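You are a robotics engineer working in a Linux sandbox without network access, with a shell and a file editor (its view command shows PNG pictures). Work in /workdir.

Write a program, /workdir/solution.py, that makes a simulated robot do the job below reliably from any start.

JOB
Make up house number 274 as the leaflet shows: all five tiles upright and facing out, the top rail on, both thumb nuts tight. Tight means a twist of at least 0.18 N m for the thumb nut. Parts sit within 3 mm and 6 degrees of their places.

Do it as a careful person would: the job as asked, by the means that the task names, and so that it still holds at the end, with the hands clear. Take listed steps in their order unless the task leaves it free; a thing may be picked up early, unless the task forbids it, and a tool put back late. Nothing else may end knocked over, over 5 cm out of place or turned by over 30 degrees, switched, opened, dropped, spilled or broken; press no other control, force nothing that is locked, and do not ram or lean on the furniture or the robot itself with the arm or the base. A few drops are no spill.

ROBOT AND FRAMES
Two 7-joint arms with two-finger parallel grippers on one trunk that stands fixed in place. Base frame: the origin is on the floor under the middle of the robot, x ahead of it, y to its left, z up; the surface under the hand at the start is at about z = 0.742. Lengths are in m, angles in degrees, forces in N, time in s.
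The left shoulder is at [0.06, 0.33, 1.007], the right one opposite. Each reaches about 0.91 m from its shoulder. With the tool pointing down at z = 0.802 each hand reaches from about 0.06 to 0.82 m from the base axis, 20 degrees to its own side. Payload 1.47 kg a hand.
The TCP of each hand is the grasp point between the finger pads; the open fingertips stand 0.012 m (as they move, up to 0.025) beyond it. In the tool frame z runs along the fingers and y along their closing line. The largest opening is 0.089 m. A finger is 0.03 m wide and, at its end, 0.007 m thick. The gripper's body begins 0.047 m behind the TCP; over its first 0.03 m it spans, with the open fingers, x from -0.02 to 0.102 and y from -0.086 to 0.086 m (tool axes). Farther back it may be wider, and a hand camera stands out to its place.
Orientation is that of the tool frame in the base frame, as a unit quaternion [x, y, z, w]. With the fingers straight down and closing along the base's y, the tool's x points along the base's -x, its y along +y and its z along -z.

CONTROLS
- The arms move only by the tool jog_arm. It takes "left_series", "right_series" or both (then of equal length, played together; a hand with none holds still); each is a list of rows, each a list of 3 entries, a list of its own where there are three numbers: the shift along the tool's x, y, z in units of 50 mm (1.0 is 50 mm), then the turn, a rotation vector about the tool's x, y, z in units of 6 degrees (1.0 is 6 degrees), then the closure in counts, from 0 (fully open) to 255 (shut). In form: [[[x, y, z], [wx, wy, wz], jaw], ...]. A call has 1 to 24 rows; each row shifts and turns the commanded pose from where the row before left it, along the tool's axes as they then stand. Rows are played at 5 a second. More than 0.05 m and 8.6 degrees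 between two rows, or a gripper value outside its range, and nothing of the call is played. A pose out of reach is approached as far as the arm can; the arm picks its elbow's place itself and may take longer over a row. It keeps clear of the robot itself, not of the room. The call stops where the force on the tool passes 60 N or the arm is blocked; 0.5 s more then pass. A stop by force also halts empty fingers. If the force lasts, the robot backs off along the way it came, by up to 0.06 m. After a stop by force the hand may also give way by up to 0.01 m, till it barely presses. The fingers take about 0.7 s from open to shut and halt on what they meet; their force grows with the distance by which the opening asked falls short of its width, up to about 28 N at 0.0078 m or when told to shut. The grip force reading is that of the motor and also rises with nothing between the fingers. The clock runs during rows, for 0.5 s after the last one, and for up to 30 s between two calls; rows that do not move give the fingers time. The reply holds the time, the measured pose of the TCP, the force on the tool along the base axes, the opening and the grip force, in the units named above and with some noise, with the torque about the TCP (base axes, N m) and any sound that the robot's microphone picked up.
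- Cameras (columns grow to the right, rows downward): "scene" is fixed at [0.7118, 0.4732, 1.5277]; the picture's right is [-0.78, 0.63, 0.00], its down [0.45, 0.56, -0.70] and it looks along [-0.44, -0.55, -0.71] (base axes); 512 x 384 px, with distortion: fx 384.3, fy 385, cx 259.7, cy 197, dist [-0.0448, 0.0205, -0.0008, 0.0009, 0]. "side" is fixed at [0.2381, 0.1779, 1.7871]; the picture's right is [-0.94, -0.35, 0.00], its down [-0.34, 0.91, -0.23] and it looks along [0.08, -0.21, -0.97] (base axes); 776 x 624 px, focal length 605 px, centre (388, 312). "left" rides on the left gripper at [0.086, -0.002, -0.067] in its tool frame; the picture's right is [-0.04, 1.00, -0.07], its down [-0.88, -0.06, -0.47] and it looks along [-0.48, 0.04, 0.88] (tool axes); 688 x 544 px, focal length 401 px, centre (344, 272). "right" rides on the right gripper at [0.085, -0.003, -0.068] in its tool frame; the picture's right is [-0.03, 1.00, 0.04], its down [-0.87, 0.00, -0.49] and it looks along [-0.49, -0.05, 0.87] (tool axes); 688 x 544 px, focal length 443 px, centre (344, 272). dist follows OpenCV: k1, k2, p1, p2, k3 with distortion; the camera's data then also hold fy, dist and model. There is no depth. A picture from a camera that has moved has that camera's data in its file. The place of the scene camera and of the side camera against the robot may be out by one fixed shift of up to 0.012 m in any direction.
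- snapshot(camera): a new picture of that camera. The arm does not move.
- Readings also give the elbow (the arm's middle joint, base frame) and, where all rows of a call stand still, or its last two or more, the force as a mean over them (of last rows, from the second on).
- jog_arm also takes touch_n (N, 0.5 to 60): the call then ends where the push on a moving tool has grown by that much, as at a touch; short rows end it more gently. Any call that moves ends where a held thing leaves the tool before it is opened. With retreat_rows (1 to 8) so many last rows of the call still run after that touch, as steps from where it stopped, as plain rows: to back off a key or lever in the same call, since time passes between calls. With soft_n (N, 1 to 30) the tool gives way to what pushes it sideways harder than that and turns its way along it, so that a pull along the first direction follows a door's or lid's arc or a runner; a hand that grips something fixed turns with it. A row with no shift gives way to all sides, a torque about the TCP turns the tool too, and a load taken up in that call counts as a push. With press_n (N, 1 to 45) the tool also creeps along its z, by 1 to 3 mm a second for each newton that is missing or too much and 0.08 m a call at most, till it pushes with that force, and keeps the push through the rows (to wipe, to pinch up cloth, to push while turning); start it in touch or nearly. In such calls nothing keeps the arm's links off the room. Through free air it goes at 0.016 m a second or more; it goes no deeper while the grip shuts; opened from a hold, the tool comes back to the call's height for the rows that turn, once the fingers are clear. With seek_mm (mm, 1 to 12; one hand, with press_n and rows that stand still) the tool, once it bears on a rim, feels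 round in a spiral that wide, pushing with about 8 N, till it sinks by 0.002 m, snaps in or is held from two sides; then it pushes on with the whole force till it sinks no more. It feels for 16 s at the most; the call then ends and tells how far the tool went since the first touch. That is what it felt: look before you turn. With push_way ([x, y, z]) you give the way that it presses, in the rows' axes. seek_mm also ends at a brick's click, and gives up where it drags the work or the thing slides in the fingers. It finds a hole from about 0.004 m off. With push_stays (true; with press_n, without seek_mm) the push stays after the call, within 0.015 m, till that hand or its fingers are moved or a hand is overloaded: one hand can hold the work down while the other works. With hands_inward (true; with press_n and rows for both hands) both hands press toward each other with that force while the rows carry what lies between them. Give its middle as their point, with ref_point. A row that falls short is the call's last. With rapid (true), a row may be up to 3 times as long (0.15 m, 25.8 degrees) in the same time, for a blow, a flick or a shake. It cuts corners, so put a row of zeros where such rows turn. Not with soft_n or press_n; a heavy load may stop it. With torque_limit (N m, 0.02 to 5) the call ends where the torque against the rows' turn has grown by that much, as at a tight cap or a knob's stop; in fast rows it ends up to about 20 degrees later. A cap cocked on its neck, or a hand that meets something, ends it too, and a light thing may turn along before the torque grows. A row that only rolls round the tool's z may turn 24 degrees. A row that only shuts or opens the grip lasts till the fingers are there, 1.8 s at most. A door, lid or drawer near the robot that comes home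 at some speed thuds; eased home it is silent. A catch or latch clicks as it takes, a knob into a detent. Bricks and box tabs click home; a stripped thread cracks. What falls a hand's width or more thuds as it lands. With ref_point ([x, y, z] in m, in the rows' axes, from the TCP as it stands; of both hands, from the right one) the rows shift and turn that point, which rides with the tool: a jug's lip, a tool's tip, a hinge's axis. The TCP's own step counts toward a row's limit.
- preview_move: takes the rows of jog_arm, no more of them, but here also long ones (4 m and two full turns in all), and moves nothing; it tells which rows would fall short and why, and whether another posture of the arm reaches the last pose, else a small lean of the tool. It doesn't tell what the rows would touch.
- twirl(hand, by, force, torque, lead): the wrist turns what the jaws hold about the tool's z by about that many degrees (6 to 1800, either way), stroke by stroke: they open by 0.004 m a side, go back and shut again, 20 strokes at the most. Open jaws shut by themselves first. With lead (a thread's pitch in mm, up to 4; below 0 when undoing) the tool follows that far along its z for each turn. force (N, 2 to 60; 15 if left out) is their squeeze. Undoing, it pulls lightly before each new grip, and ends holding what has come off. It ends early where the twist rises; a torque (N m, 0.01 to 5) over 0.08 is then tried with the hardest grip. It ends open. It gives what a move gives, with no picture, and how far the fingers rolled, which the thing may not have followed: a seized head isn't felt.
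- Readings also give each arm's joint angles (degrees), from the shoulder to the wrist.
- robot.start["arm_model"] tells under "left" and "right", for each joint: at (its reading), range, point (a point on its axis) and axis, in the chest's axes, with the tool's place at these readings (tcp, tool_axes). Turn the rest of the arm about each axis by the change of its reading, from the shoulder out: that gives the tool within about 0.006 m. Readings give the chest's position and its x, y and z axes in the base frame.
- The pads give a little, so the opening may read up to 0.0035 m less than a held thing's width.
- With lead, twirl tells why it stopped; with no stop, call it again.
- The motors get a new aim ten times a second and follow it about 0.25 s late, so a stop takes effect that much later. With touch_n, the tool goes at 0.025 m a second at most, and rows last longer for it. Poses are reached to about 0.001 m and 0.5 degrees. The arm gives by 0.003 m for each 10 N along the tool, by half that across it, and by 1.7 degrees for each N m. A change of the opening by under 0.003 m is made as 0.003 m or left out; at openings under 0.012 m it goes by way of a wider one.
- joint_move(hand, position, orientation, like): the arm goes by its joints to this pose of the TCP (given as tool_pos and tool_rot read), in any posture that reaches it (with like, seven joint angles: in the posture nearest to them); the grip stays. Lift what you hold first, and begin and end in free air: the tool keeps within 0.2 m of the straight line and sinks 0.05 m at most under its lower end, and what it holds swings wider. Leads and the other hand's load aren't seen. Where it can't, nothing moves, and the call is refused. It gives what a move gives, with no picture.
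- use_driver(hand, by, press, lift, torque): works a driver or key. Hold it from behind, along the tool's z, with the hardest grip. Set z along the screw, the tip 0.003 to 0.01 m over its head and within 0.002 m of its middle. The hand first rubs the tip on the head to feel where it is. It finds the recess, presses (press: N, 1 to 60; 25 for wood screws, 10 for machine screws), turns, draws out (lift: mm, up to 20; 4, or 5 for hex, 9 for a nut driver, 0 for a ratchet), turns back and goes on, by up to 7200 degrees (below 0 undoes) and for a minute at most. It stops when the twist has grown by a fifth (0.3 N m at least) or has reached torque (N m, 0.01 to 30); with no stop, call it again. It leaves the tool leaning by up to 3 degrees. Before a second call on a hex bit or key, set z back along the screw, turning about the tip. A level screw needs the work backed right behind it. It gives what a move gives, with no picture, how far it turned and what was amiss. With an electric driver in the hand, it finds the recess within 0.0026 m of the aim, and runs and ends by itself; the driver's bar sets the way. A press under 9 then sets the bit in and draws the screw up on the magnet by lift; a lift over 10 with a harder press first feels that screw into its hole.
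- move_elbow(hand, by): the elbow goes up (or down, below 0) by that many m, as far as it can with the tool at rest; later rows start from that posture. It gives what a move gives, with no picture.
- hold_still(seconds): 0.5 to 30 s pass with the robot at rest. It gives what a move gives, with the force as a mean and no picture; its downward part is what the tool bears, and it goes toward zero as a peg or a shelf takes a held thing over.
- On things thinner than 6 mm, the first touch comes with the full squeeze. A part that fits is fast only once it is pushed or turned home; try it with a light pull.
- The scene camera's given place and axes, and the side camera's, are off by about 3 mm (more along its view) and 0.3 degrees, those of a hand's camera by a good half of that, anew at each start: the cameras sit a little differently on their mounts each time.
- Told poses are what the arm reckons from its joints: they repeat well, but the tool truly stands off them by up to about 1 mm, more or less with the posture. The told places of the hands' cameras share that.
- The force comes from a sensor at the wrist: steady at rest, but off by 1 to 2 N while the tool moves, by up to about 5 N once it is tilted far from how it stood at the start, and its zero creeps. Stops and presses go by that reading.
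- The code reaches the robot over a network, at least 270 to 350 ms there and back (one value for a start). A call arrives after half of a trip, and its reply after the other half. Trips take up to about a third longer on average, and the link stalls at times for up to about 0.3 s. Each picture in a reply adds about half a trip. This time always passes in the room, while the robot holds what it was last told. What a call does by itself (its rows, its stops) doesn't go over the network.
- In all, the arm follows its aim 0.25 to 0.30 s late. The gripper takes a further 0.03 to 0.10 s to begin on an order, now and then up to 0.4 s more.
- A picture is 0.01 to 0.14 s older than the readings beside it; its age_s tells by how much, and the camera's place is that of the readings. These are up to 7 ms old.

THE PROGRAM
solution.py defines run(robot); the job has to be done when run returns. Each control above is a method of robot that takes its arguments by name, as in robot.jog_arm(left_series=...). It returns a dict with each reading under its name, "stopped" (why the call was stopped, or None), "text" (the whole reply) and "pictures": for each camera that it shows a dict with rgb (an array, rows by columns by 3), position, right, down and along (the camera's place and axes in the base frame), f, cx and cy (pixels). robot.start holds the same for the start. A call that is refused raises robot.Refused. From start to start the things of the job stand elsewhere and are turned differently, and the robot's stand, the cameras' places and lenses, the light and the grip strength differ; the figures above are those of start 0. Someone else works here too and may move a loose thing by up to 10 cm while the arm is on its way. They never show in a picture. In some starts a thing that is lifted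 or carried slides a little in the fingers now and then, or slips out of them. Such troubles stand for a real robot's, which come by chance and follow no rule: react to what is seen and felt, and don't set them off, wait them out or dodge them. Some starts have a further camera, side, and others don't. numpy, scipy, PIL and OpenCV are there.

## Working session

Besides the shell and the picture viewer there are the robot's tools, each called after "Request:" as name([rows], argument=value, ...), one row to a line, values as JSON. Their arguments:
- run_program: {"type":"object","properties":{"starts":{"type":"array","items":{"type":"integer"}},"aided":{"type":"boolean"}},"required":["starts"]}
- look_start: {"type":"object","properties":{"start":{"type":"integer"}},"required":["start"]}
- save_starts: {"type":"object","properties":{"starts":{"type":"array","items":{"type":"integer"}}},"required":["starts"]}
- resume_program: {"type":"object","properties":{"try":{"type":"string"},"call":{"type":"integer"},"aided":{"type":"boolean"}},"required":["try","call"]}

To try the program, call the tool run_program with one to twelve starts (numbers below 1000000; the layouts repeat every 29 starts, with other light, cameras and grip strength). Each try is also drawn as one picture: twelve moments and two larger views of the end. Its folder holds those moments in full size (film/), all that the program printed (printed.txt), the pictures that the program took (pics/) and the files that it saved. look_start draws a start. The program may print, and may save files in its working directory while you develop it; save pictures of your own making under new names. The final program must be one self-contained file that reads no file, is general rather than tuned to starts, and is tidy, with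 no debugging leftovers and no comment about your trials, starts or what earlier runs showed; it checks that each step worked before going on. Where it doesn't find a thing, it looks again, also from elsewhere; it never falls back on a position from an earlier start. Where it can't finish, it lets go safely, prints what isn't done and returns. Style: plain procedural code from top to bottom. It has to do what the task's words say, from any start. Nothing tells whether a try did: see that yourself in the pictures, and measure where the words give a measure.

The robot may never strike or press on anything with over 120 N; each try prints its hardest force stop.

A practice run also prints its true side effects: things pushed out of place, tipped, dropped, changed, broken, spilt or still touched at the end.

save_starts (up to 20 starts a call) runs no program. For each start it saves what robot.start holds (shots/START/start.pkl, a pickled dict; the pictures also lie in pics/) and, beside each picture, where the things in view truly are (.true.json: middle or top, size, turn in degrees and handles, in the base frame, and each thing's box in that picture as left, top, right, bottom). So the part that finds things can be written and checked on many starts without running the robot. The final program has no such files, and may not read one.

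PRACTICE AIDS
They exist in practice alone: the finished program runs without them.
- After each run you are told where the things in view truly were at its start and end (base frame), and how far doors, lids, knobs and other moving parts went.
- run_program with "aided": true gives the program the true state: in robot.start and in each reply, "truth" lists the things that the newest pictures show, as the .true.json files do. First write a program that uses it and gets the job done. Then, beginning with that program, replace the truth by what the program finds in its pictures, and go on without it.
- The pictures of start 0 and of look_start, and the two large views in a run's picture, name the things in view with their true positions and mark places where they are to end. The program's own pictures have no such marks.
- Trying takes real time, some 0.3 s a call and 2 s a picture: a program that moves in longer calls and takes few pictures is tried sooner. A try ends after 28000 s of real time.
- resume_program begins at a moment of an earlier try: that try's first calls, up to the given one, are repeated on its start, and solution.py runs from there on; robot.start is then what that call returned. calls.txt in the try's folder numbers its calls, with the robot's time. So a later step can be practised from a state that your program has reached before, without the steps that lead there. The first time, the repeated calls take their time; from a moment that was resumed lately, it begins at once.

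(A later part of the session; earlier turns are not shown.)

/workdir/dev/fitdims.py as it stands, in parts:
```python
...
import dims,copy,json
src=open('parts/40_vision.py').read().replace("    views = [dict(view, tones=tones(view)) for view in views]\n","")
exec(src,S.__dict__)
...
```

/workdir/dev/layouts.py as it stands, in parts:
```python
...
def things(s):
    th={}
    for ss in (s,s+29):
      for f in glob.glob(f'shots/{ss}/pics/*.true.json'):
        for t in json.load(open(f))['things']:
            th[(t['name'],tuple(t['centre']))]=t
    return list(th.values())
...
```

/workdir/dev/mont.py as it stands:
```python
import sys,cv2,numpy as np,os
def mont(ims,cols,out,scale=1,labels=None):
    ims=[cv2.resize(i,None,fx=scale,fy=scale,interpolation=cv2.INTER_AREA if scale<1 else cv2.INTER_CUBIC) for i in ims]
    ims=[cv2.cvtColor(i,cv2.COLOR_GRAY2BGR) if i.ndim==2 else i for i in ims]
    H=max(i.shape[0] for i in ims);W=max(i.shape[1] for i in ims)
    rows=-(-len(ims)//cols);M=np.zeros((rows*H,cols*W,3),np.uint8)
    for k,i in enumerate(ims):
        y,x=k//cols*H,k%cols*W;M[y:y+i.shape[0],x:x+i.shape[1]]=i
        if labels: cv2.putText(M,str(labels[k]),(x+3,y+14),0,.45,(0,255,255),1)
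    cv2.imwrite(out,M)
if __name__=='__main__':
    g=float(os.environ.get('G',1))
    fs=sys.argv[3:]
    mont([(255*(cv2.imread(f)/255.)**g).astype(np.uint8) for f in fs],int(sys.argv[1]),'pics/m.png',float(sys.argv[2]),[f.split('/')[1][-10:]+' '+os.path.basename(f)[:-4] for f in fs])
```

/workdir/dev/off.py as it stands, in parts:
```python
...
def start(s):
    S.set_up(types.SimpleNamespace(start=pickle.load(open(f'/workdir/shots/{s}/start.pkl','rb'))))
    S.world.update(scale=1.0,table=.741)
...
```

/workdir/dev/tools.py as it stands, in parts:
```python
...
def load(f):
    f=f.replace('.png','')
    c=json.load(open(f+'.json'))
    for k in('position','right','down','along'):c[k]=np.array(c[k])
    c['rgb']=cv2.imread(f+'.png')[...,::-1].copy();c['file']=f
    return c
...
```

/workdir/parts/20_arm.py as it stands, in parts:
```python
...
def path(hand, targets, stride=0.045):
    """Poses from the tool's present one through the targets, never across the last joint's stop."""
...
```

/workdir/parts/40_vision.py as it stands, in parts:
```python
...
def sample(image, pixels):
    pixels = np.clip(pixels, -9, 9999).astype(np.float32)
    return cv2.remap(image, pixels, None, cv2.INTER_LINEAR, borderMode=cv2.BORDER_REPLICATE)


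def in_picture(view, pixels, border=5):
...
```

View /workdir/start0/pics/000_side.png

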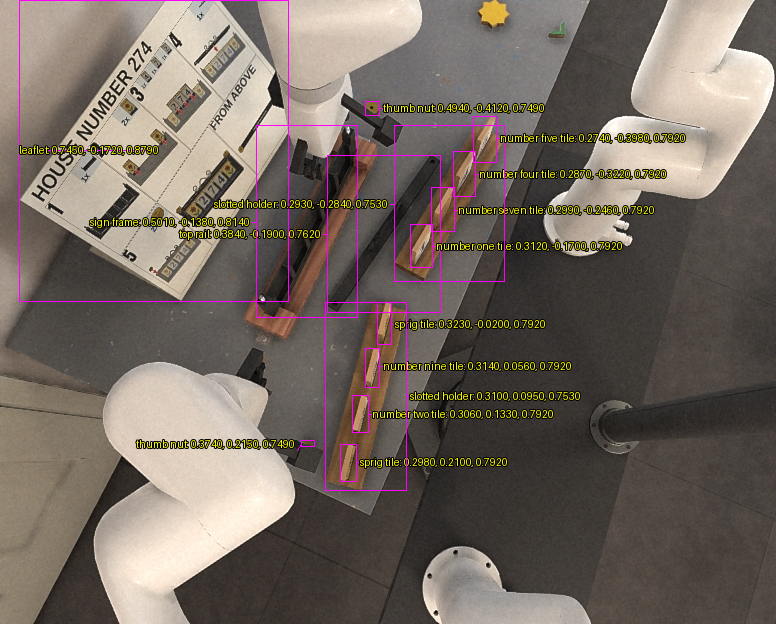

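```bash
cd /workdir && python3 - <<'E'
import re
s=open('parts/40_vision.py').read()
s=s.replace('''    pixels = np.clip(pixels, -9, 9999).astype(np.float32)
    return cv2.remap(image, pixels, None, cv2.INTER_LINEAR, borderMode=cv2.BORDER_REPLICATE)
''','''    pixels = np.clip(pixels, -9, 9999).astype(np.float32)
    return np.concatenate([cv2.remap(image, pixels[row:row + 30000], None, cv2.INTER_LINEAR, None, cv2.BORDER_REPLICATE)
                           for row in range(0, len(pixels), 30000)])
''')
open('parts/40_vision.py','w').write(s)
E
time python3 dev/t5.py 0 5 13 14; python3 dev/layouts.py >/dev/null 2>&1
```

```text
0 True 0.75 ([1.1, -0.0], -0.5, 0.0) 1.071 0.7426 [(1.072, 0.742)] 9
  hold True [([1.3, 0.4], 0.1, 0.77), ([0.6, 0.1], -0.3, 0.71)]
  leaf ([-97.1, 15.3], 0.0, 0.77) 0.77 0.0078 30.5 15
  rail [([1.0, 0.7], 0.6, 0.75), ([-186.7, 459.4], 14.0, 0.32)]
  nuts [([1.2, 0.6], 0.81), ([0.7, 0.4], 0.79), ([-149.4, -264.1], 0.33), ([-134.1, -280.7], 0.23), ([-149.9, -264.5], 0.33)] 20
5 True 0.7 ([-0.8, -0.7], -0.3, 0.0) 1.028 0.7491 [(1.031, 0.748)] 11
  hold True [([-0.5, -0.5], 0.1, 0.8), ([-0.2, -0.4], -0.4, 0.76)]
  leaf ([-104.1, 7.8], -0.5, 0.77) 0.77 0.0057 29.6 18
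  rail [([0.1, -0.5], 0.6, 0.78), ([-258.6, 681.5], 15.9, 0.39)]
  nuts [([0.1, 0.4], 0.75), ([-0.1, -0.4], 0.78), ([-57.9, -162.3], 0.37), ([-18.5, -117.3], 0.65), ([354.1, 130.1], 0.23)] 23
13 True 0.77 ([1.8, 1.2], -0.1, 0.0) 0.991 0.735 [(0.991, 0.736)] 9
  hold True [([1.5, 0.3], 0.6, 0.77), ([251.3, -252.9], -10.0, 0.67)]
  leaf ([-78.5, -69.7], 0.5, 0.69) 0.69 0.0056 32.5 16
  rail [([2.3, 1.4], -0.3, 0.8), ([-504.1, 276.7], -32.7, 0.37)]
  nuts [([2.5, 1.6], 0.77), ([2.3, 1.6], 0.79), ([222.4, -279.6], 0.36), ([214.4, -257.6], 0.34), ([219.2, -253.8], 0.37)] 21
14 True 0.69 ([-0.9, -0.2], 0.4, 0.0) 0.933 0.7315 [(0.938, 0.731)] 8
  hold True [([-0.6, 0.8], 0.1, 0.84), ([-0.1, 0.8], 0.3, 0.72)]
  leaf ([-95.6, 31.3], 0.1, 0.65) 0.65 0.0056 30.5 15
  rail [([-1.0, 0.2], -0.5, 0.83), ([-249.6, 643.0], 13.9, 0.49)]
  nuts [([-1.3, -0.1], 0.69), ([-0.7, -0.4], 0.74), ([-271.4, -295.4], 0.4), ([-0.6, -0.4], 0.74), ([-47.2, -64.4], 0.36)] 20
real	1m25.416s
user	1m29.951s
sys	0m3.848s
```

View /workdir/pics/m.png

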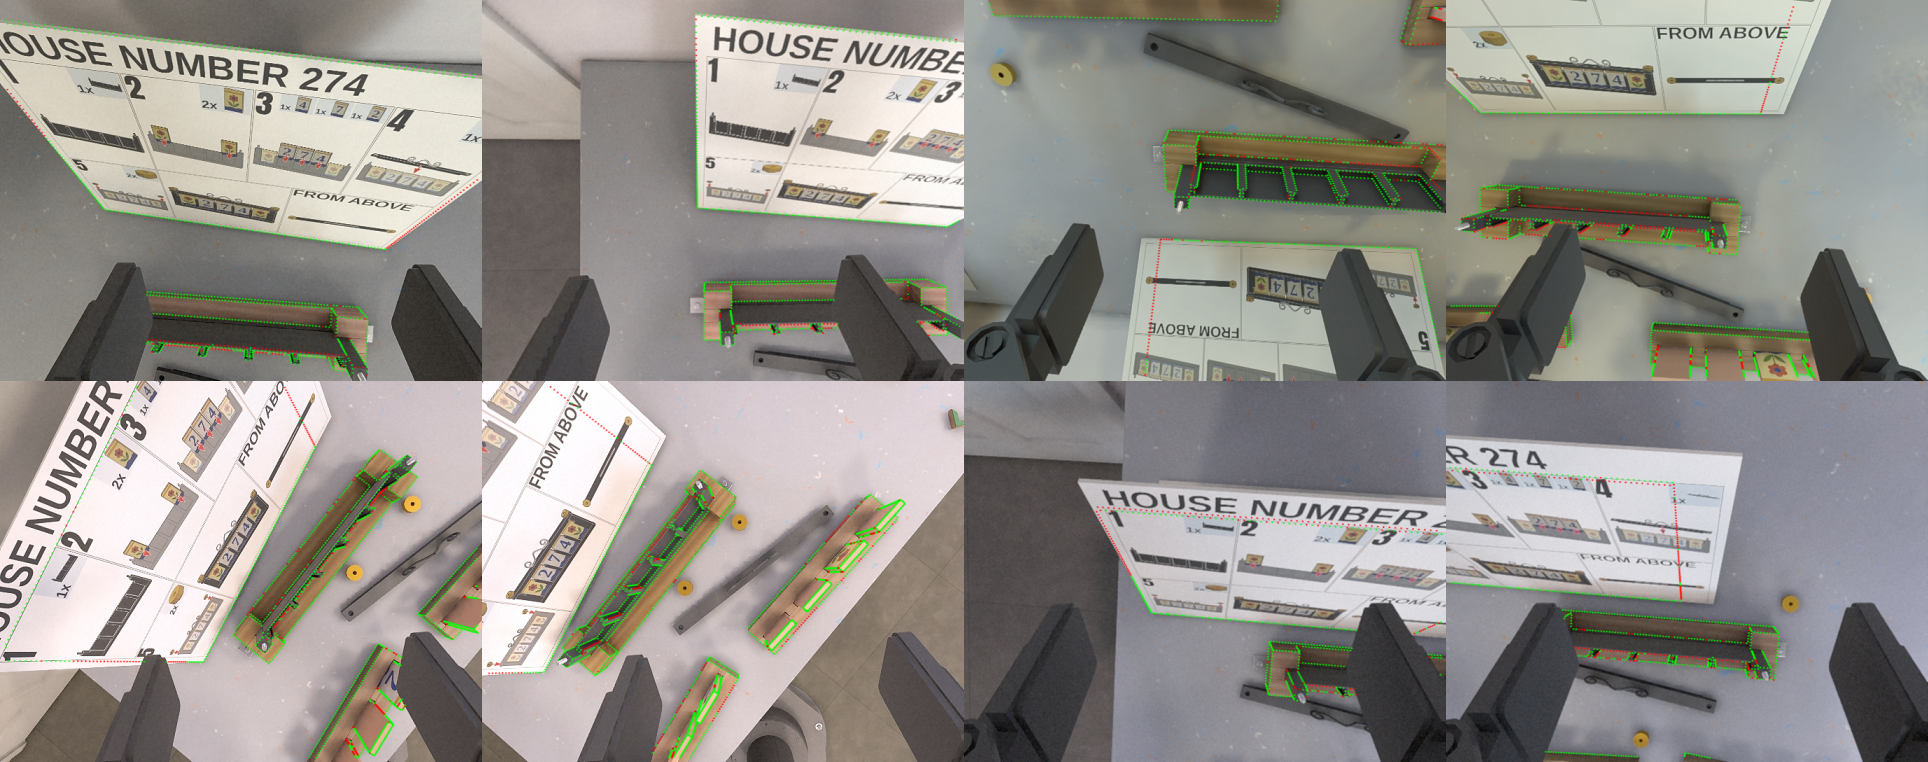

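View /workdir/pics/lay.png

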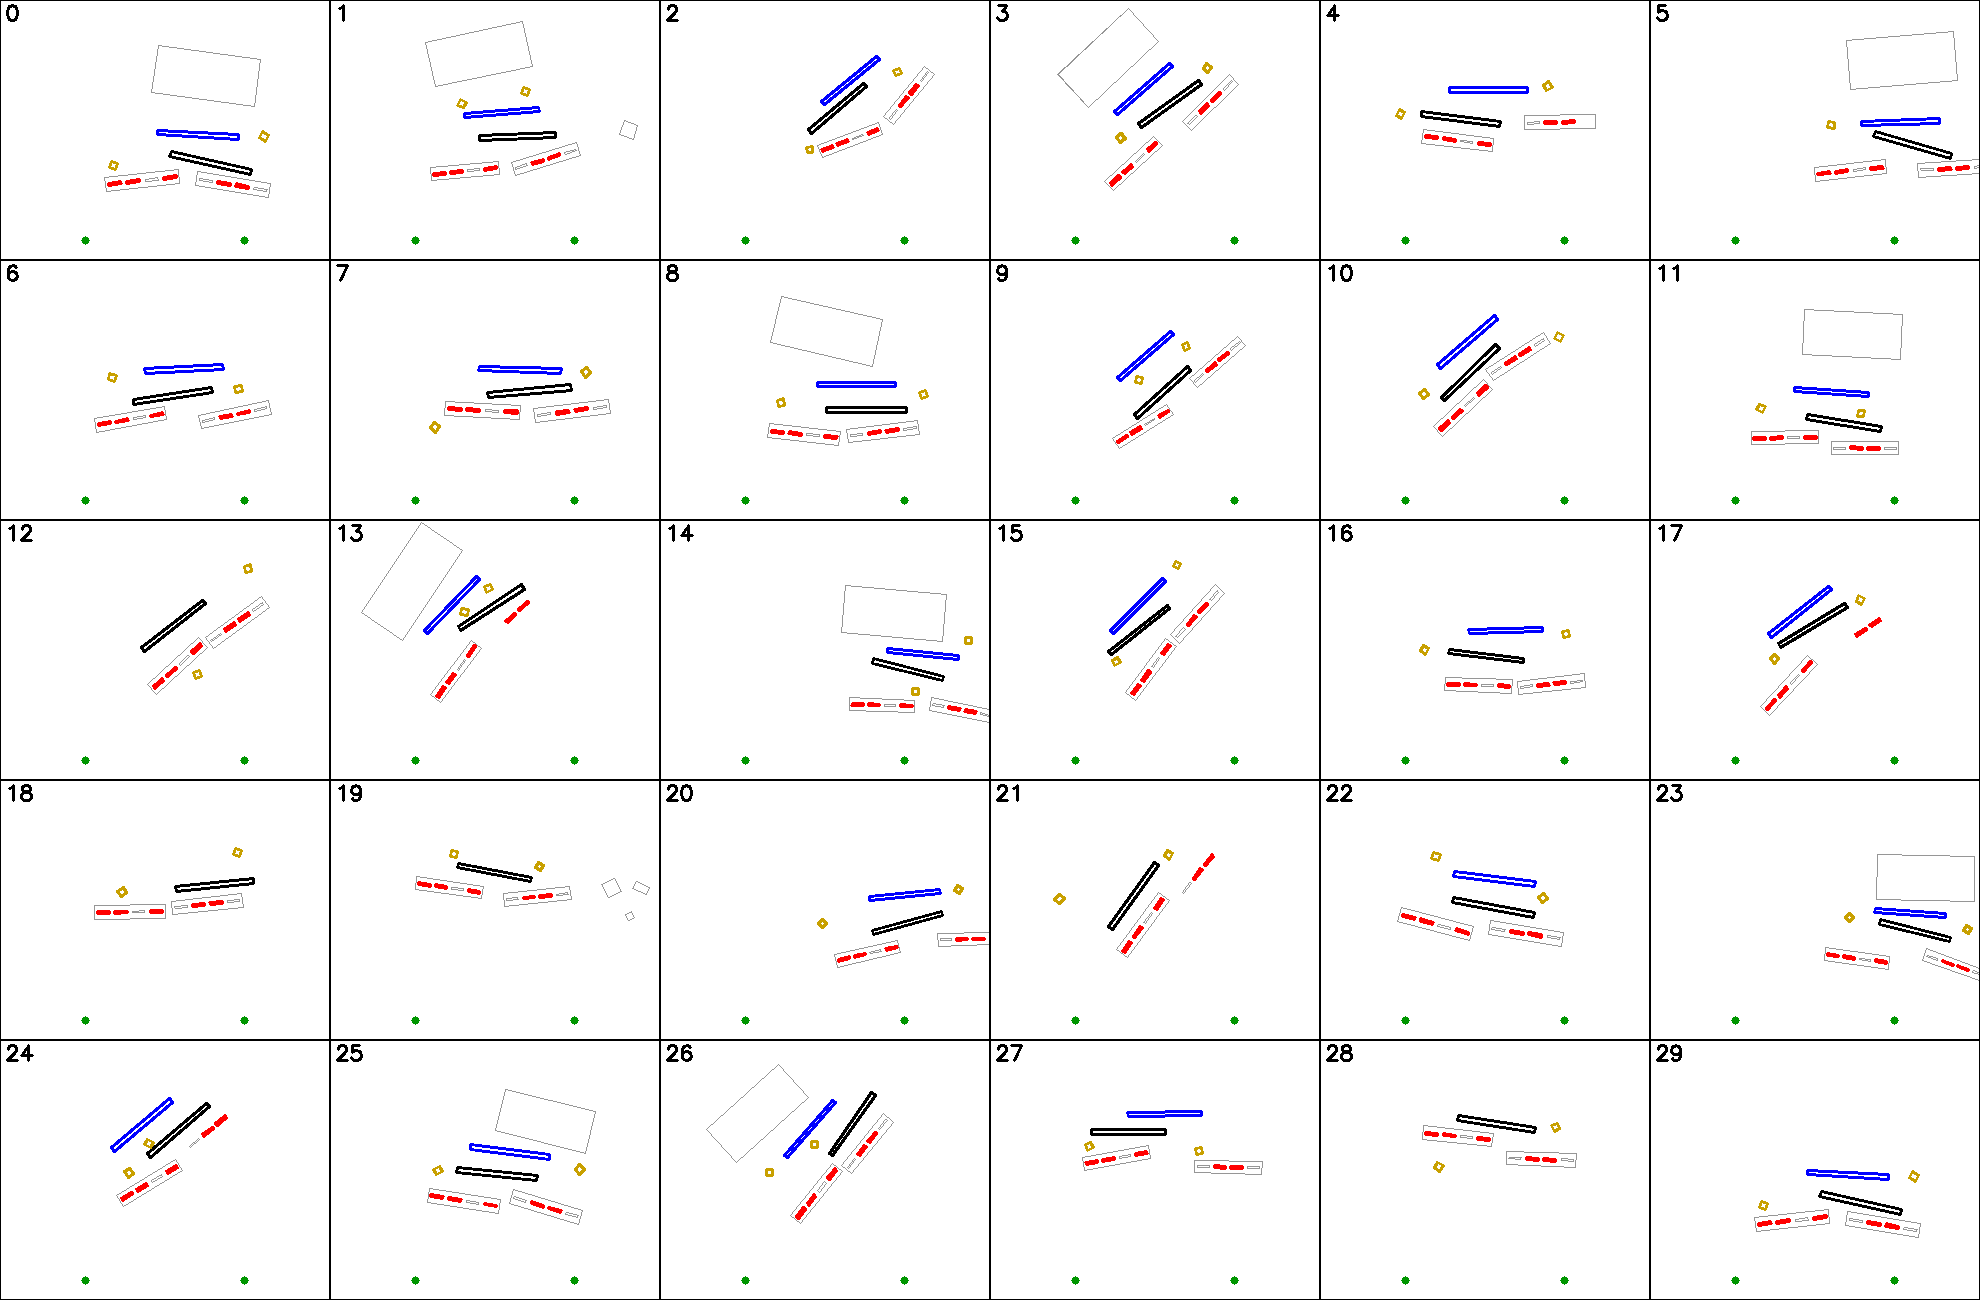

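```bash
cd /workdir && (python3 dev/t5.py 2 8 11 12 > /tmp/a.txt 2>&1 & python3 dev/t5.py 15 16 19 21 > /tmp/b.txt 2>&1; wait); cat /tmp/a.txt /tmp/b.txt
```

```text
2 True 0.8 ([0.5, 0.2], 0.2, 0.0) 0.938 0.7443 [(0.941, 0.744)] 12
  hold True [([-0.3, 0.5], -0.4, 0.76), ([0.1, 0.0], -0.4, 0.72)]
  leaf None 0.83 0.0043 30.0 19
  rail [([0.3, -0.2], 0.5, 0.81), ([-412.3, 340.8], -38.7, 0.31)]
  nuts [([0.2, -0.0], 0.8), ([0.2, 0.0], 0.74), ([196.3, -270.5], 0.37), ([197.2, -269.9], 0.39), ([253.4, 194.8], 0.27)] 25
8 True 0.7 ([0.1, 0.1], -0.5, 0.0) 1.032 0.7435 [(1.034, 0.743)] 10
  hold True [([0.4, 0.1], -0.2, 0.82), ([0.6, -0.3], 0.3, 0.76)]
  leaf ([-97.0, 21.9], -0.3, 0.68) 0.68 0.0048 27.5 18
  rail [([0.6, -0.2], -0.0, 0.82), ([-241.8, 447.1], 0.1, 0.35)]
  nuts [([0.4, -0.2], 0.77), ([0.0, 0.2], 0.82), ([252.7, -453.6], 0.54), ([-25.6, -232.4], 0.38), ([-47.1, -218.7], 0.29)] 25
11 True 0.49 ([-202.1, 206.1], 4.7, 0.0) 0.904 0.7304 [(0.975, 0.742)] 5
  hold True [([-2.4, 9.1], -0.2, 0.86), ([195.9, -753.7], -3.3, 0.47)]
  leaf ([-246.6, 88.6], -0.6, 0.37) 0.37 -0.0017 24.9 12
  rail [([1.2, 10.0], 0.3, 0.49), ([-194.7, 428.8], 9.1, 0.38)]
  nuts [([0.8, -2.9], 0.42), ([-0.6, -0.0], 0.44), ([258.8, -626.6], 0.61), ([33.4, -392.0], 0.3), ([11.7, -380.2], 0.3)] 17
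12 True 0.76 None 1.004 0.7458 [(1.006, 0.745)] 12
  hold True [([-0.5, -0.4], -0.5, 0.78), ([-0.2, 0.8], 0.2, 0.75)]
  leaf None 0.68 0.0044 31.7 20
  rail [([-0.5, -0.1], 0.2, 0.76), ([-422.5, 315.5], -36.7, 0.31)]
  nuts [([-0.1, -0.6], 0.82), ([-0.5, 0.6], 0.75), ([146.6, 245.9], 0.46), ([150.9, 202.5], 0.35), ([184.5, 166.7], 0.28)] 26
15 True 0.74 ([-0.4, -0.2], 0.2, 0.0) 0.966 0.7335 [(0.969, 0.732)] 12
  hold True [([0.4, 0.7], 0.3, 0.75), ([0.1, 1.0], -0.4, 0.7)]
  leaf None 0.75 0.0051 31.4 19
  rail [([0.1, 0.3], -0.2, 0.83), ([-413.8, 222.7], -38.0, 0.35)]
  nuts [([-0.0, -0.1], 0.75), ([0.4, 1.0], 0.73), ([143.1, -268.6], 0.42), ([143.5, -268.6], 0.41), ([141.6, -282.4], 0.42)] 24
16 True 0.68 ([0.3, -0.5], 0.2, 0.0) 0.974 0.7445 [(0.975, 0.745)] 12
  hold True [([0.5, -0.8], 0.1, 0.76), ([0.1, -0.3], -0.4, 0.72)]
  leaf None 0.68 0.005 29.7 19
  rail [([0.7, -0.0], -0.2, 0.83), ([-296.3, 287.5], 8.3, 0.32)]
  nuts [([0.3, -0.5], 0.74), ([0.5, -0.2], 0.71), ([279.6, -458.7], 0.42), ([245.6, -467.0], 0.51), ([-122.4, -593.8], 0.47)] 25
19 True 0.78 None 0.968 0.7346 [(0.969, 0.733)] 9
  hold True [([0.5, -0.0], 0.1, 0.79), ([0.8, 0.9], -0.3, 0.74)]
  leaf None 0.84 0.0049 28.8 15
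  rail [([0.5, 0.7], -0.1, 0.81), ([-485.8, 311.2], 11.1, 0.38)]
  nuts [([0.6, 0.8], 0.8), ([1.2, 0.1], 0.72), ([-102.6, -291.4], 0.27), ([-71.7, -300.8], 0.25), ([-72.9, -310.9], 0.24)] 20
21 True 0.69 None 1.024 0.7399 [(1.028, 0.739)] 10
  hold True [([241.2, -251.8], -3.1, 0.77), ([-0.6, -0.1], -0.6, 0.77)]
  leaf None 0.75 0.0056 29.1 18
  rail [([-0.0, 0.1], 0.3, 0.76), ([-384.4, -406.2], -55.3, 0.32)]
  nuts [([1.2, -0.3], 0.66), ([0.1, -0.8], 0.69), ([242.7, -329.8], 0.39), ([188.4, 27.3], 0.24), ([176.5, -342.7], 0.33)] 24
```

```bash
cd /workdir && python3 - <<'E'
import sys;sys.path.insert(0,'dev')
from layouts import things
for s in range(29):
    T=things(s)
    L=[t for t in T if 'leaf' in t['name']]
    R=[t for t in T if 'rail' in t['name']]
    if L: print(s,L[0]['size'],L[0]['foot_top_z'],round(R[0]['size'][0]/.32,3),round(L[0]['size'][0]/(R[0]['size'][0]/.32),3))
E
G=.8 python3 dev/mont.py 4 .55 runs/007_start11/pics/0{0[1-9],1*}_{left,right}.png 2>/dev/null || G=.8 python3 dev/mont.py 4 .55 $(ls runs/007_start11/pics/*.png | grep -v 000_)
```

```text
0 [0.432, 0.198, 0.273] [0.742, 1.015] 1.072 0.403
1 [0.413, 0.189, 0.261] [0.732, 0.993] 0.988 0.418
3 [0.402, 0.185, 0.254] [0.733, 0.987] 0.959 0.419
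5 [0.447, 0.205, 0.282] [0.748, 1.031] 1.031 0.433
8 [0.435, 0.2, 0.275] [0.743, 1.018] 1.034 0.421
11 [0.408, 0.187, 0.258] [0.742, 0.999] 0.975 0.418
13 [0.452, 0.207, 0.285] [0.736, 1.022] 0.991 0.456
14 [0.422, 0.194, 0.267] [0.731, 0.998] 0.938 0.45
23 [0.408, 0.187, 0.258] [0.748, 1.005] 0.934 0.437
25 [0.388, 0.178, 0.245] [0.748, 0.993] 1.047 0.371
26 [0.407, 0.187, 0.257] [0.742, 0.999] 0.963 0.423
```

View /workdir/pics/m.png

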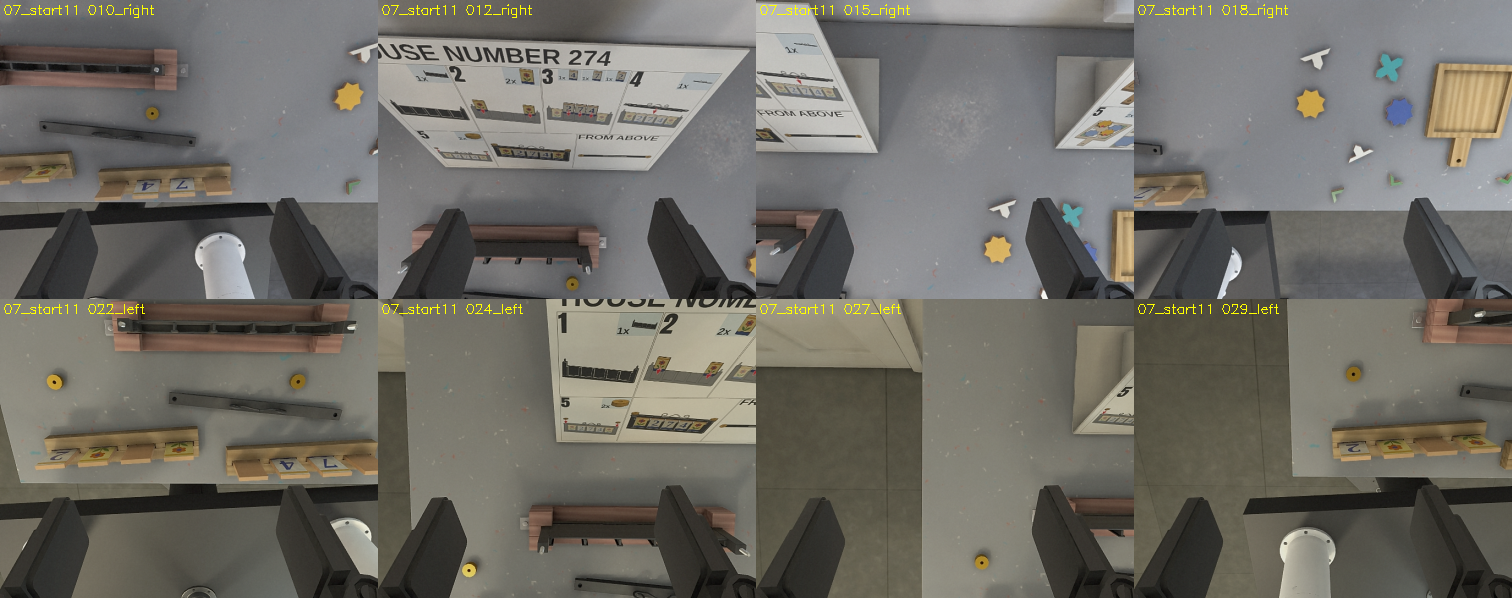

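```bash
cd /workdir
python3 - <<'E'
import pickle,numpy as np
s=pickle.load(open('shots/0/start.pkl','rb'))
for h in('left','right'):
    m=s['arm_model'][h]
    for k,v in m.items():print(k,np.round(v,3).tolist())
E
cat runs/007_start0/calls.txt | head -40 | cut -c1-150; cat runs/007_start0/printed.txt; ls runs/004_start0/pics/*.png
```

```text
at [71.24, -28.94, -40.66, 120.24, -18.59, 82.85, -143.22]
range [[-175.0, 175.0], [-116.0, 118.0], [-175.0, 175.0], [-3.0, 181.0], [-175.0, 175.0], [-95.0, 178.0], [-175.0, 175.0]]
point [[0.06, 0.33, 0.0], [0.06, 0.33, 0.0], [0.014, 0.464, 0.256], [0.058, 0.442, 0.276], [0.353, 0.254, 0.306], [0.353, 0.254, 0.306], [0.414, 0.208, 0.209]]
axis [[0.0, 0.0, -1.0], [0.947, 0.322, 0.0], [0.156, -0.458, -0.875], [0.535, 0.784, -0.315], [-0.796, 0.593, 0.124], [0.598, 0.802, 0.001], [-0.001, -0.0, 1.0]]
1 5.6 s jog_arm
2 11.2 s jog_arm
3 13.7 s jog_arm
4 15.2 s jog_arm
5 20.9 s jog_arm
6 22.6 s jog_arm
7 22.9 s snapshot
8 25.2 s jog_arm
9 25.5 s snapshot
10 28.2 s jog_arm
11 28.5 s snapshot
12 31.4 s jog_arm
13 31.7 s snapshot
14 37.6 s jog_arm
15 39.2 s jog_arm
16 39.6 s snapshot
17 42.0 s jog_arm
18 42.3 s snapshot
19 45.4 s jog_arm
20 45.7 s snapshot
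21 48.0 s jog_arm
22 48.3 s snapshot
None [0.003 0.198] [-32.8 -42.1   7.1 126.3   5.   95.4 153.2]
None [0.001 0.115] [ 100.1  -23.2  -63.9   97.2  -20.6   93.1 -143. ]
None [0.001 0.132] [ 47.8 -31.1 -23.9 117.8 -17.5  80.3  27.2]
None [0.001 0.331] [ 44.9   9.4 -31.9  92.6  -2.4  51.5  15.5]
None [0.002 0.491] [ 27.6  -2.6 -44.6 104.6   8.5  49.3 -21.3]
None [0.002 0.242] [ 17.4 -16.6 -47.8 102.6  -6.5  78.4 -29.7]
None [0.001 0.132] [14.7 -2.7 30.  94.1 -7.1 79.8 45.5]
None [0.001 0.571] [ 13.4  21.1  23.4  75.4 -26.8  62.9  41.6]
None [0.001 0.336] [ -8.7   1.9  14.7 100.6  -4.4  48.4   7.8]
None [0.001 0.463] [ -6.4 -29.7  10.8 119.4   4.8  77.4   3. ]
runs/004_start0/pics/000_left.png
runs/004_start0/pics/000_right.png
runs/004_start0/pics/000_scene.png
runs/004_start0/pics/000_side.png
runs/004_start0/pics/002_right.png
runs/004_start0/pics/004_right.png
runs/004_start0/pics/007_right.png
runs/004_start0/pics/009_right.png
runs/004_start0/pics/011_right.png
runs/004_start0/pics/014_right.png
runs/004_start0/pics/016_right.png
runs/004_start0/pics/019_right.png
runs/004_start0/pics/021_right.png
runs/004_start0/pics/023_right.pngTraceback (most recent call last):
  File "<stdin>", line 5, in <module>
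    return _wrapfunc(a, 'round', decimals=decimals, out=out)
    return _wrapit(obj, method, *args, **kwds)
    result = getattr(arr, method)(*args, **kwds)
numpy._core._exceptions._UFuncOutputCastingError: Cannot cast ufunc 'multiply' output from dtype('float64') to dtype('bool') with casting rule 'same_kind'
```

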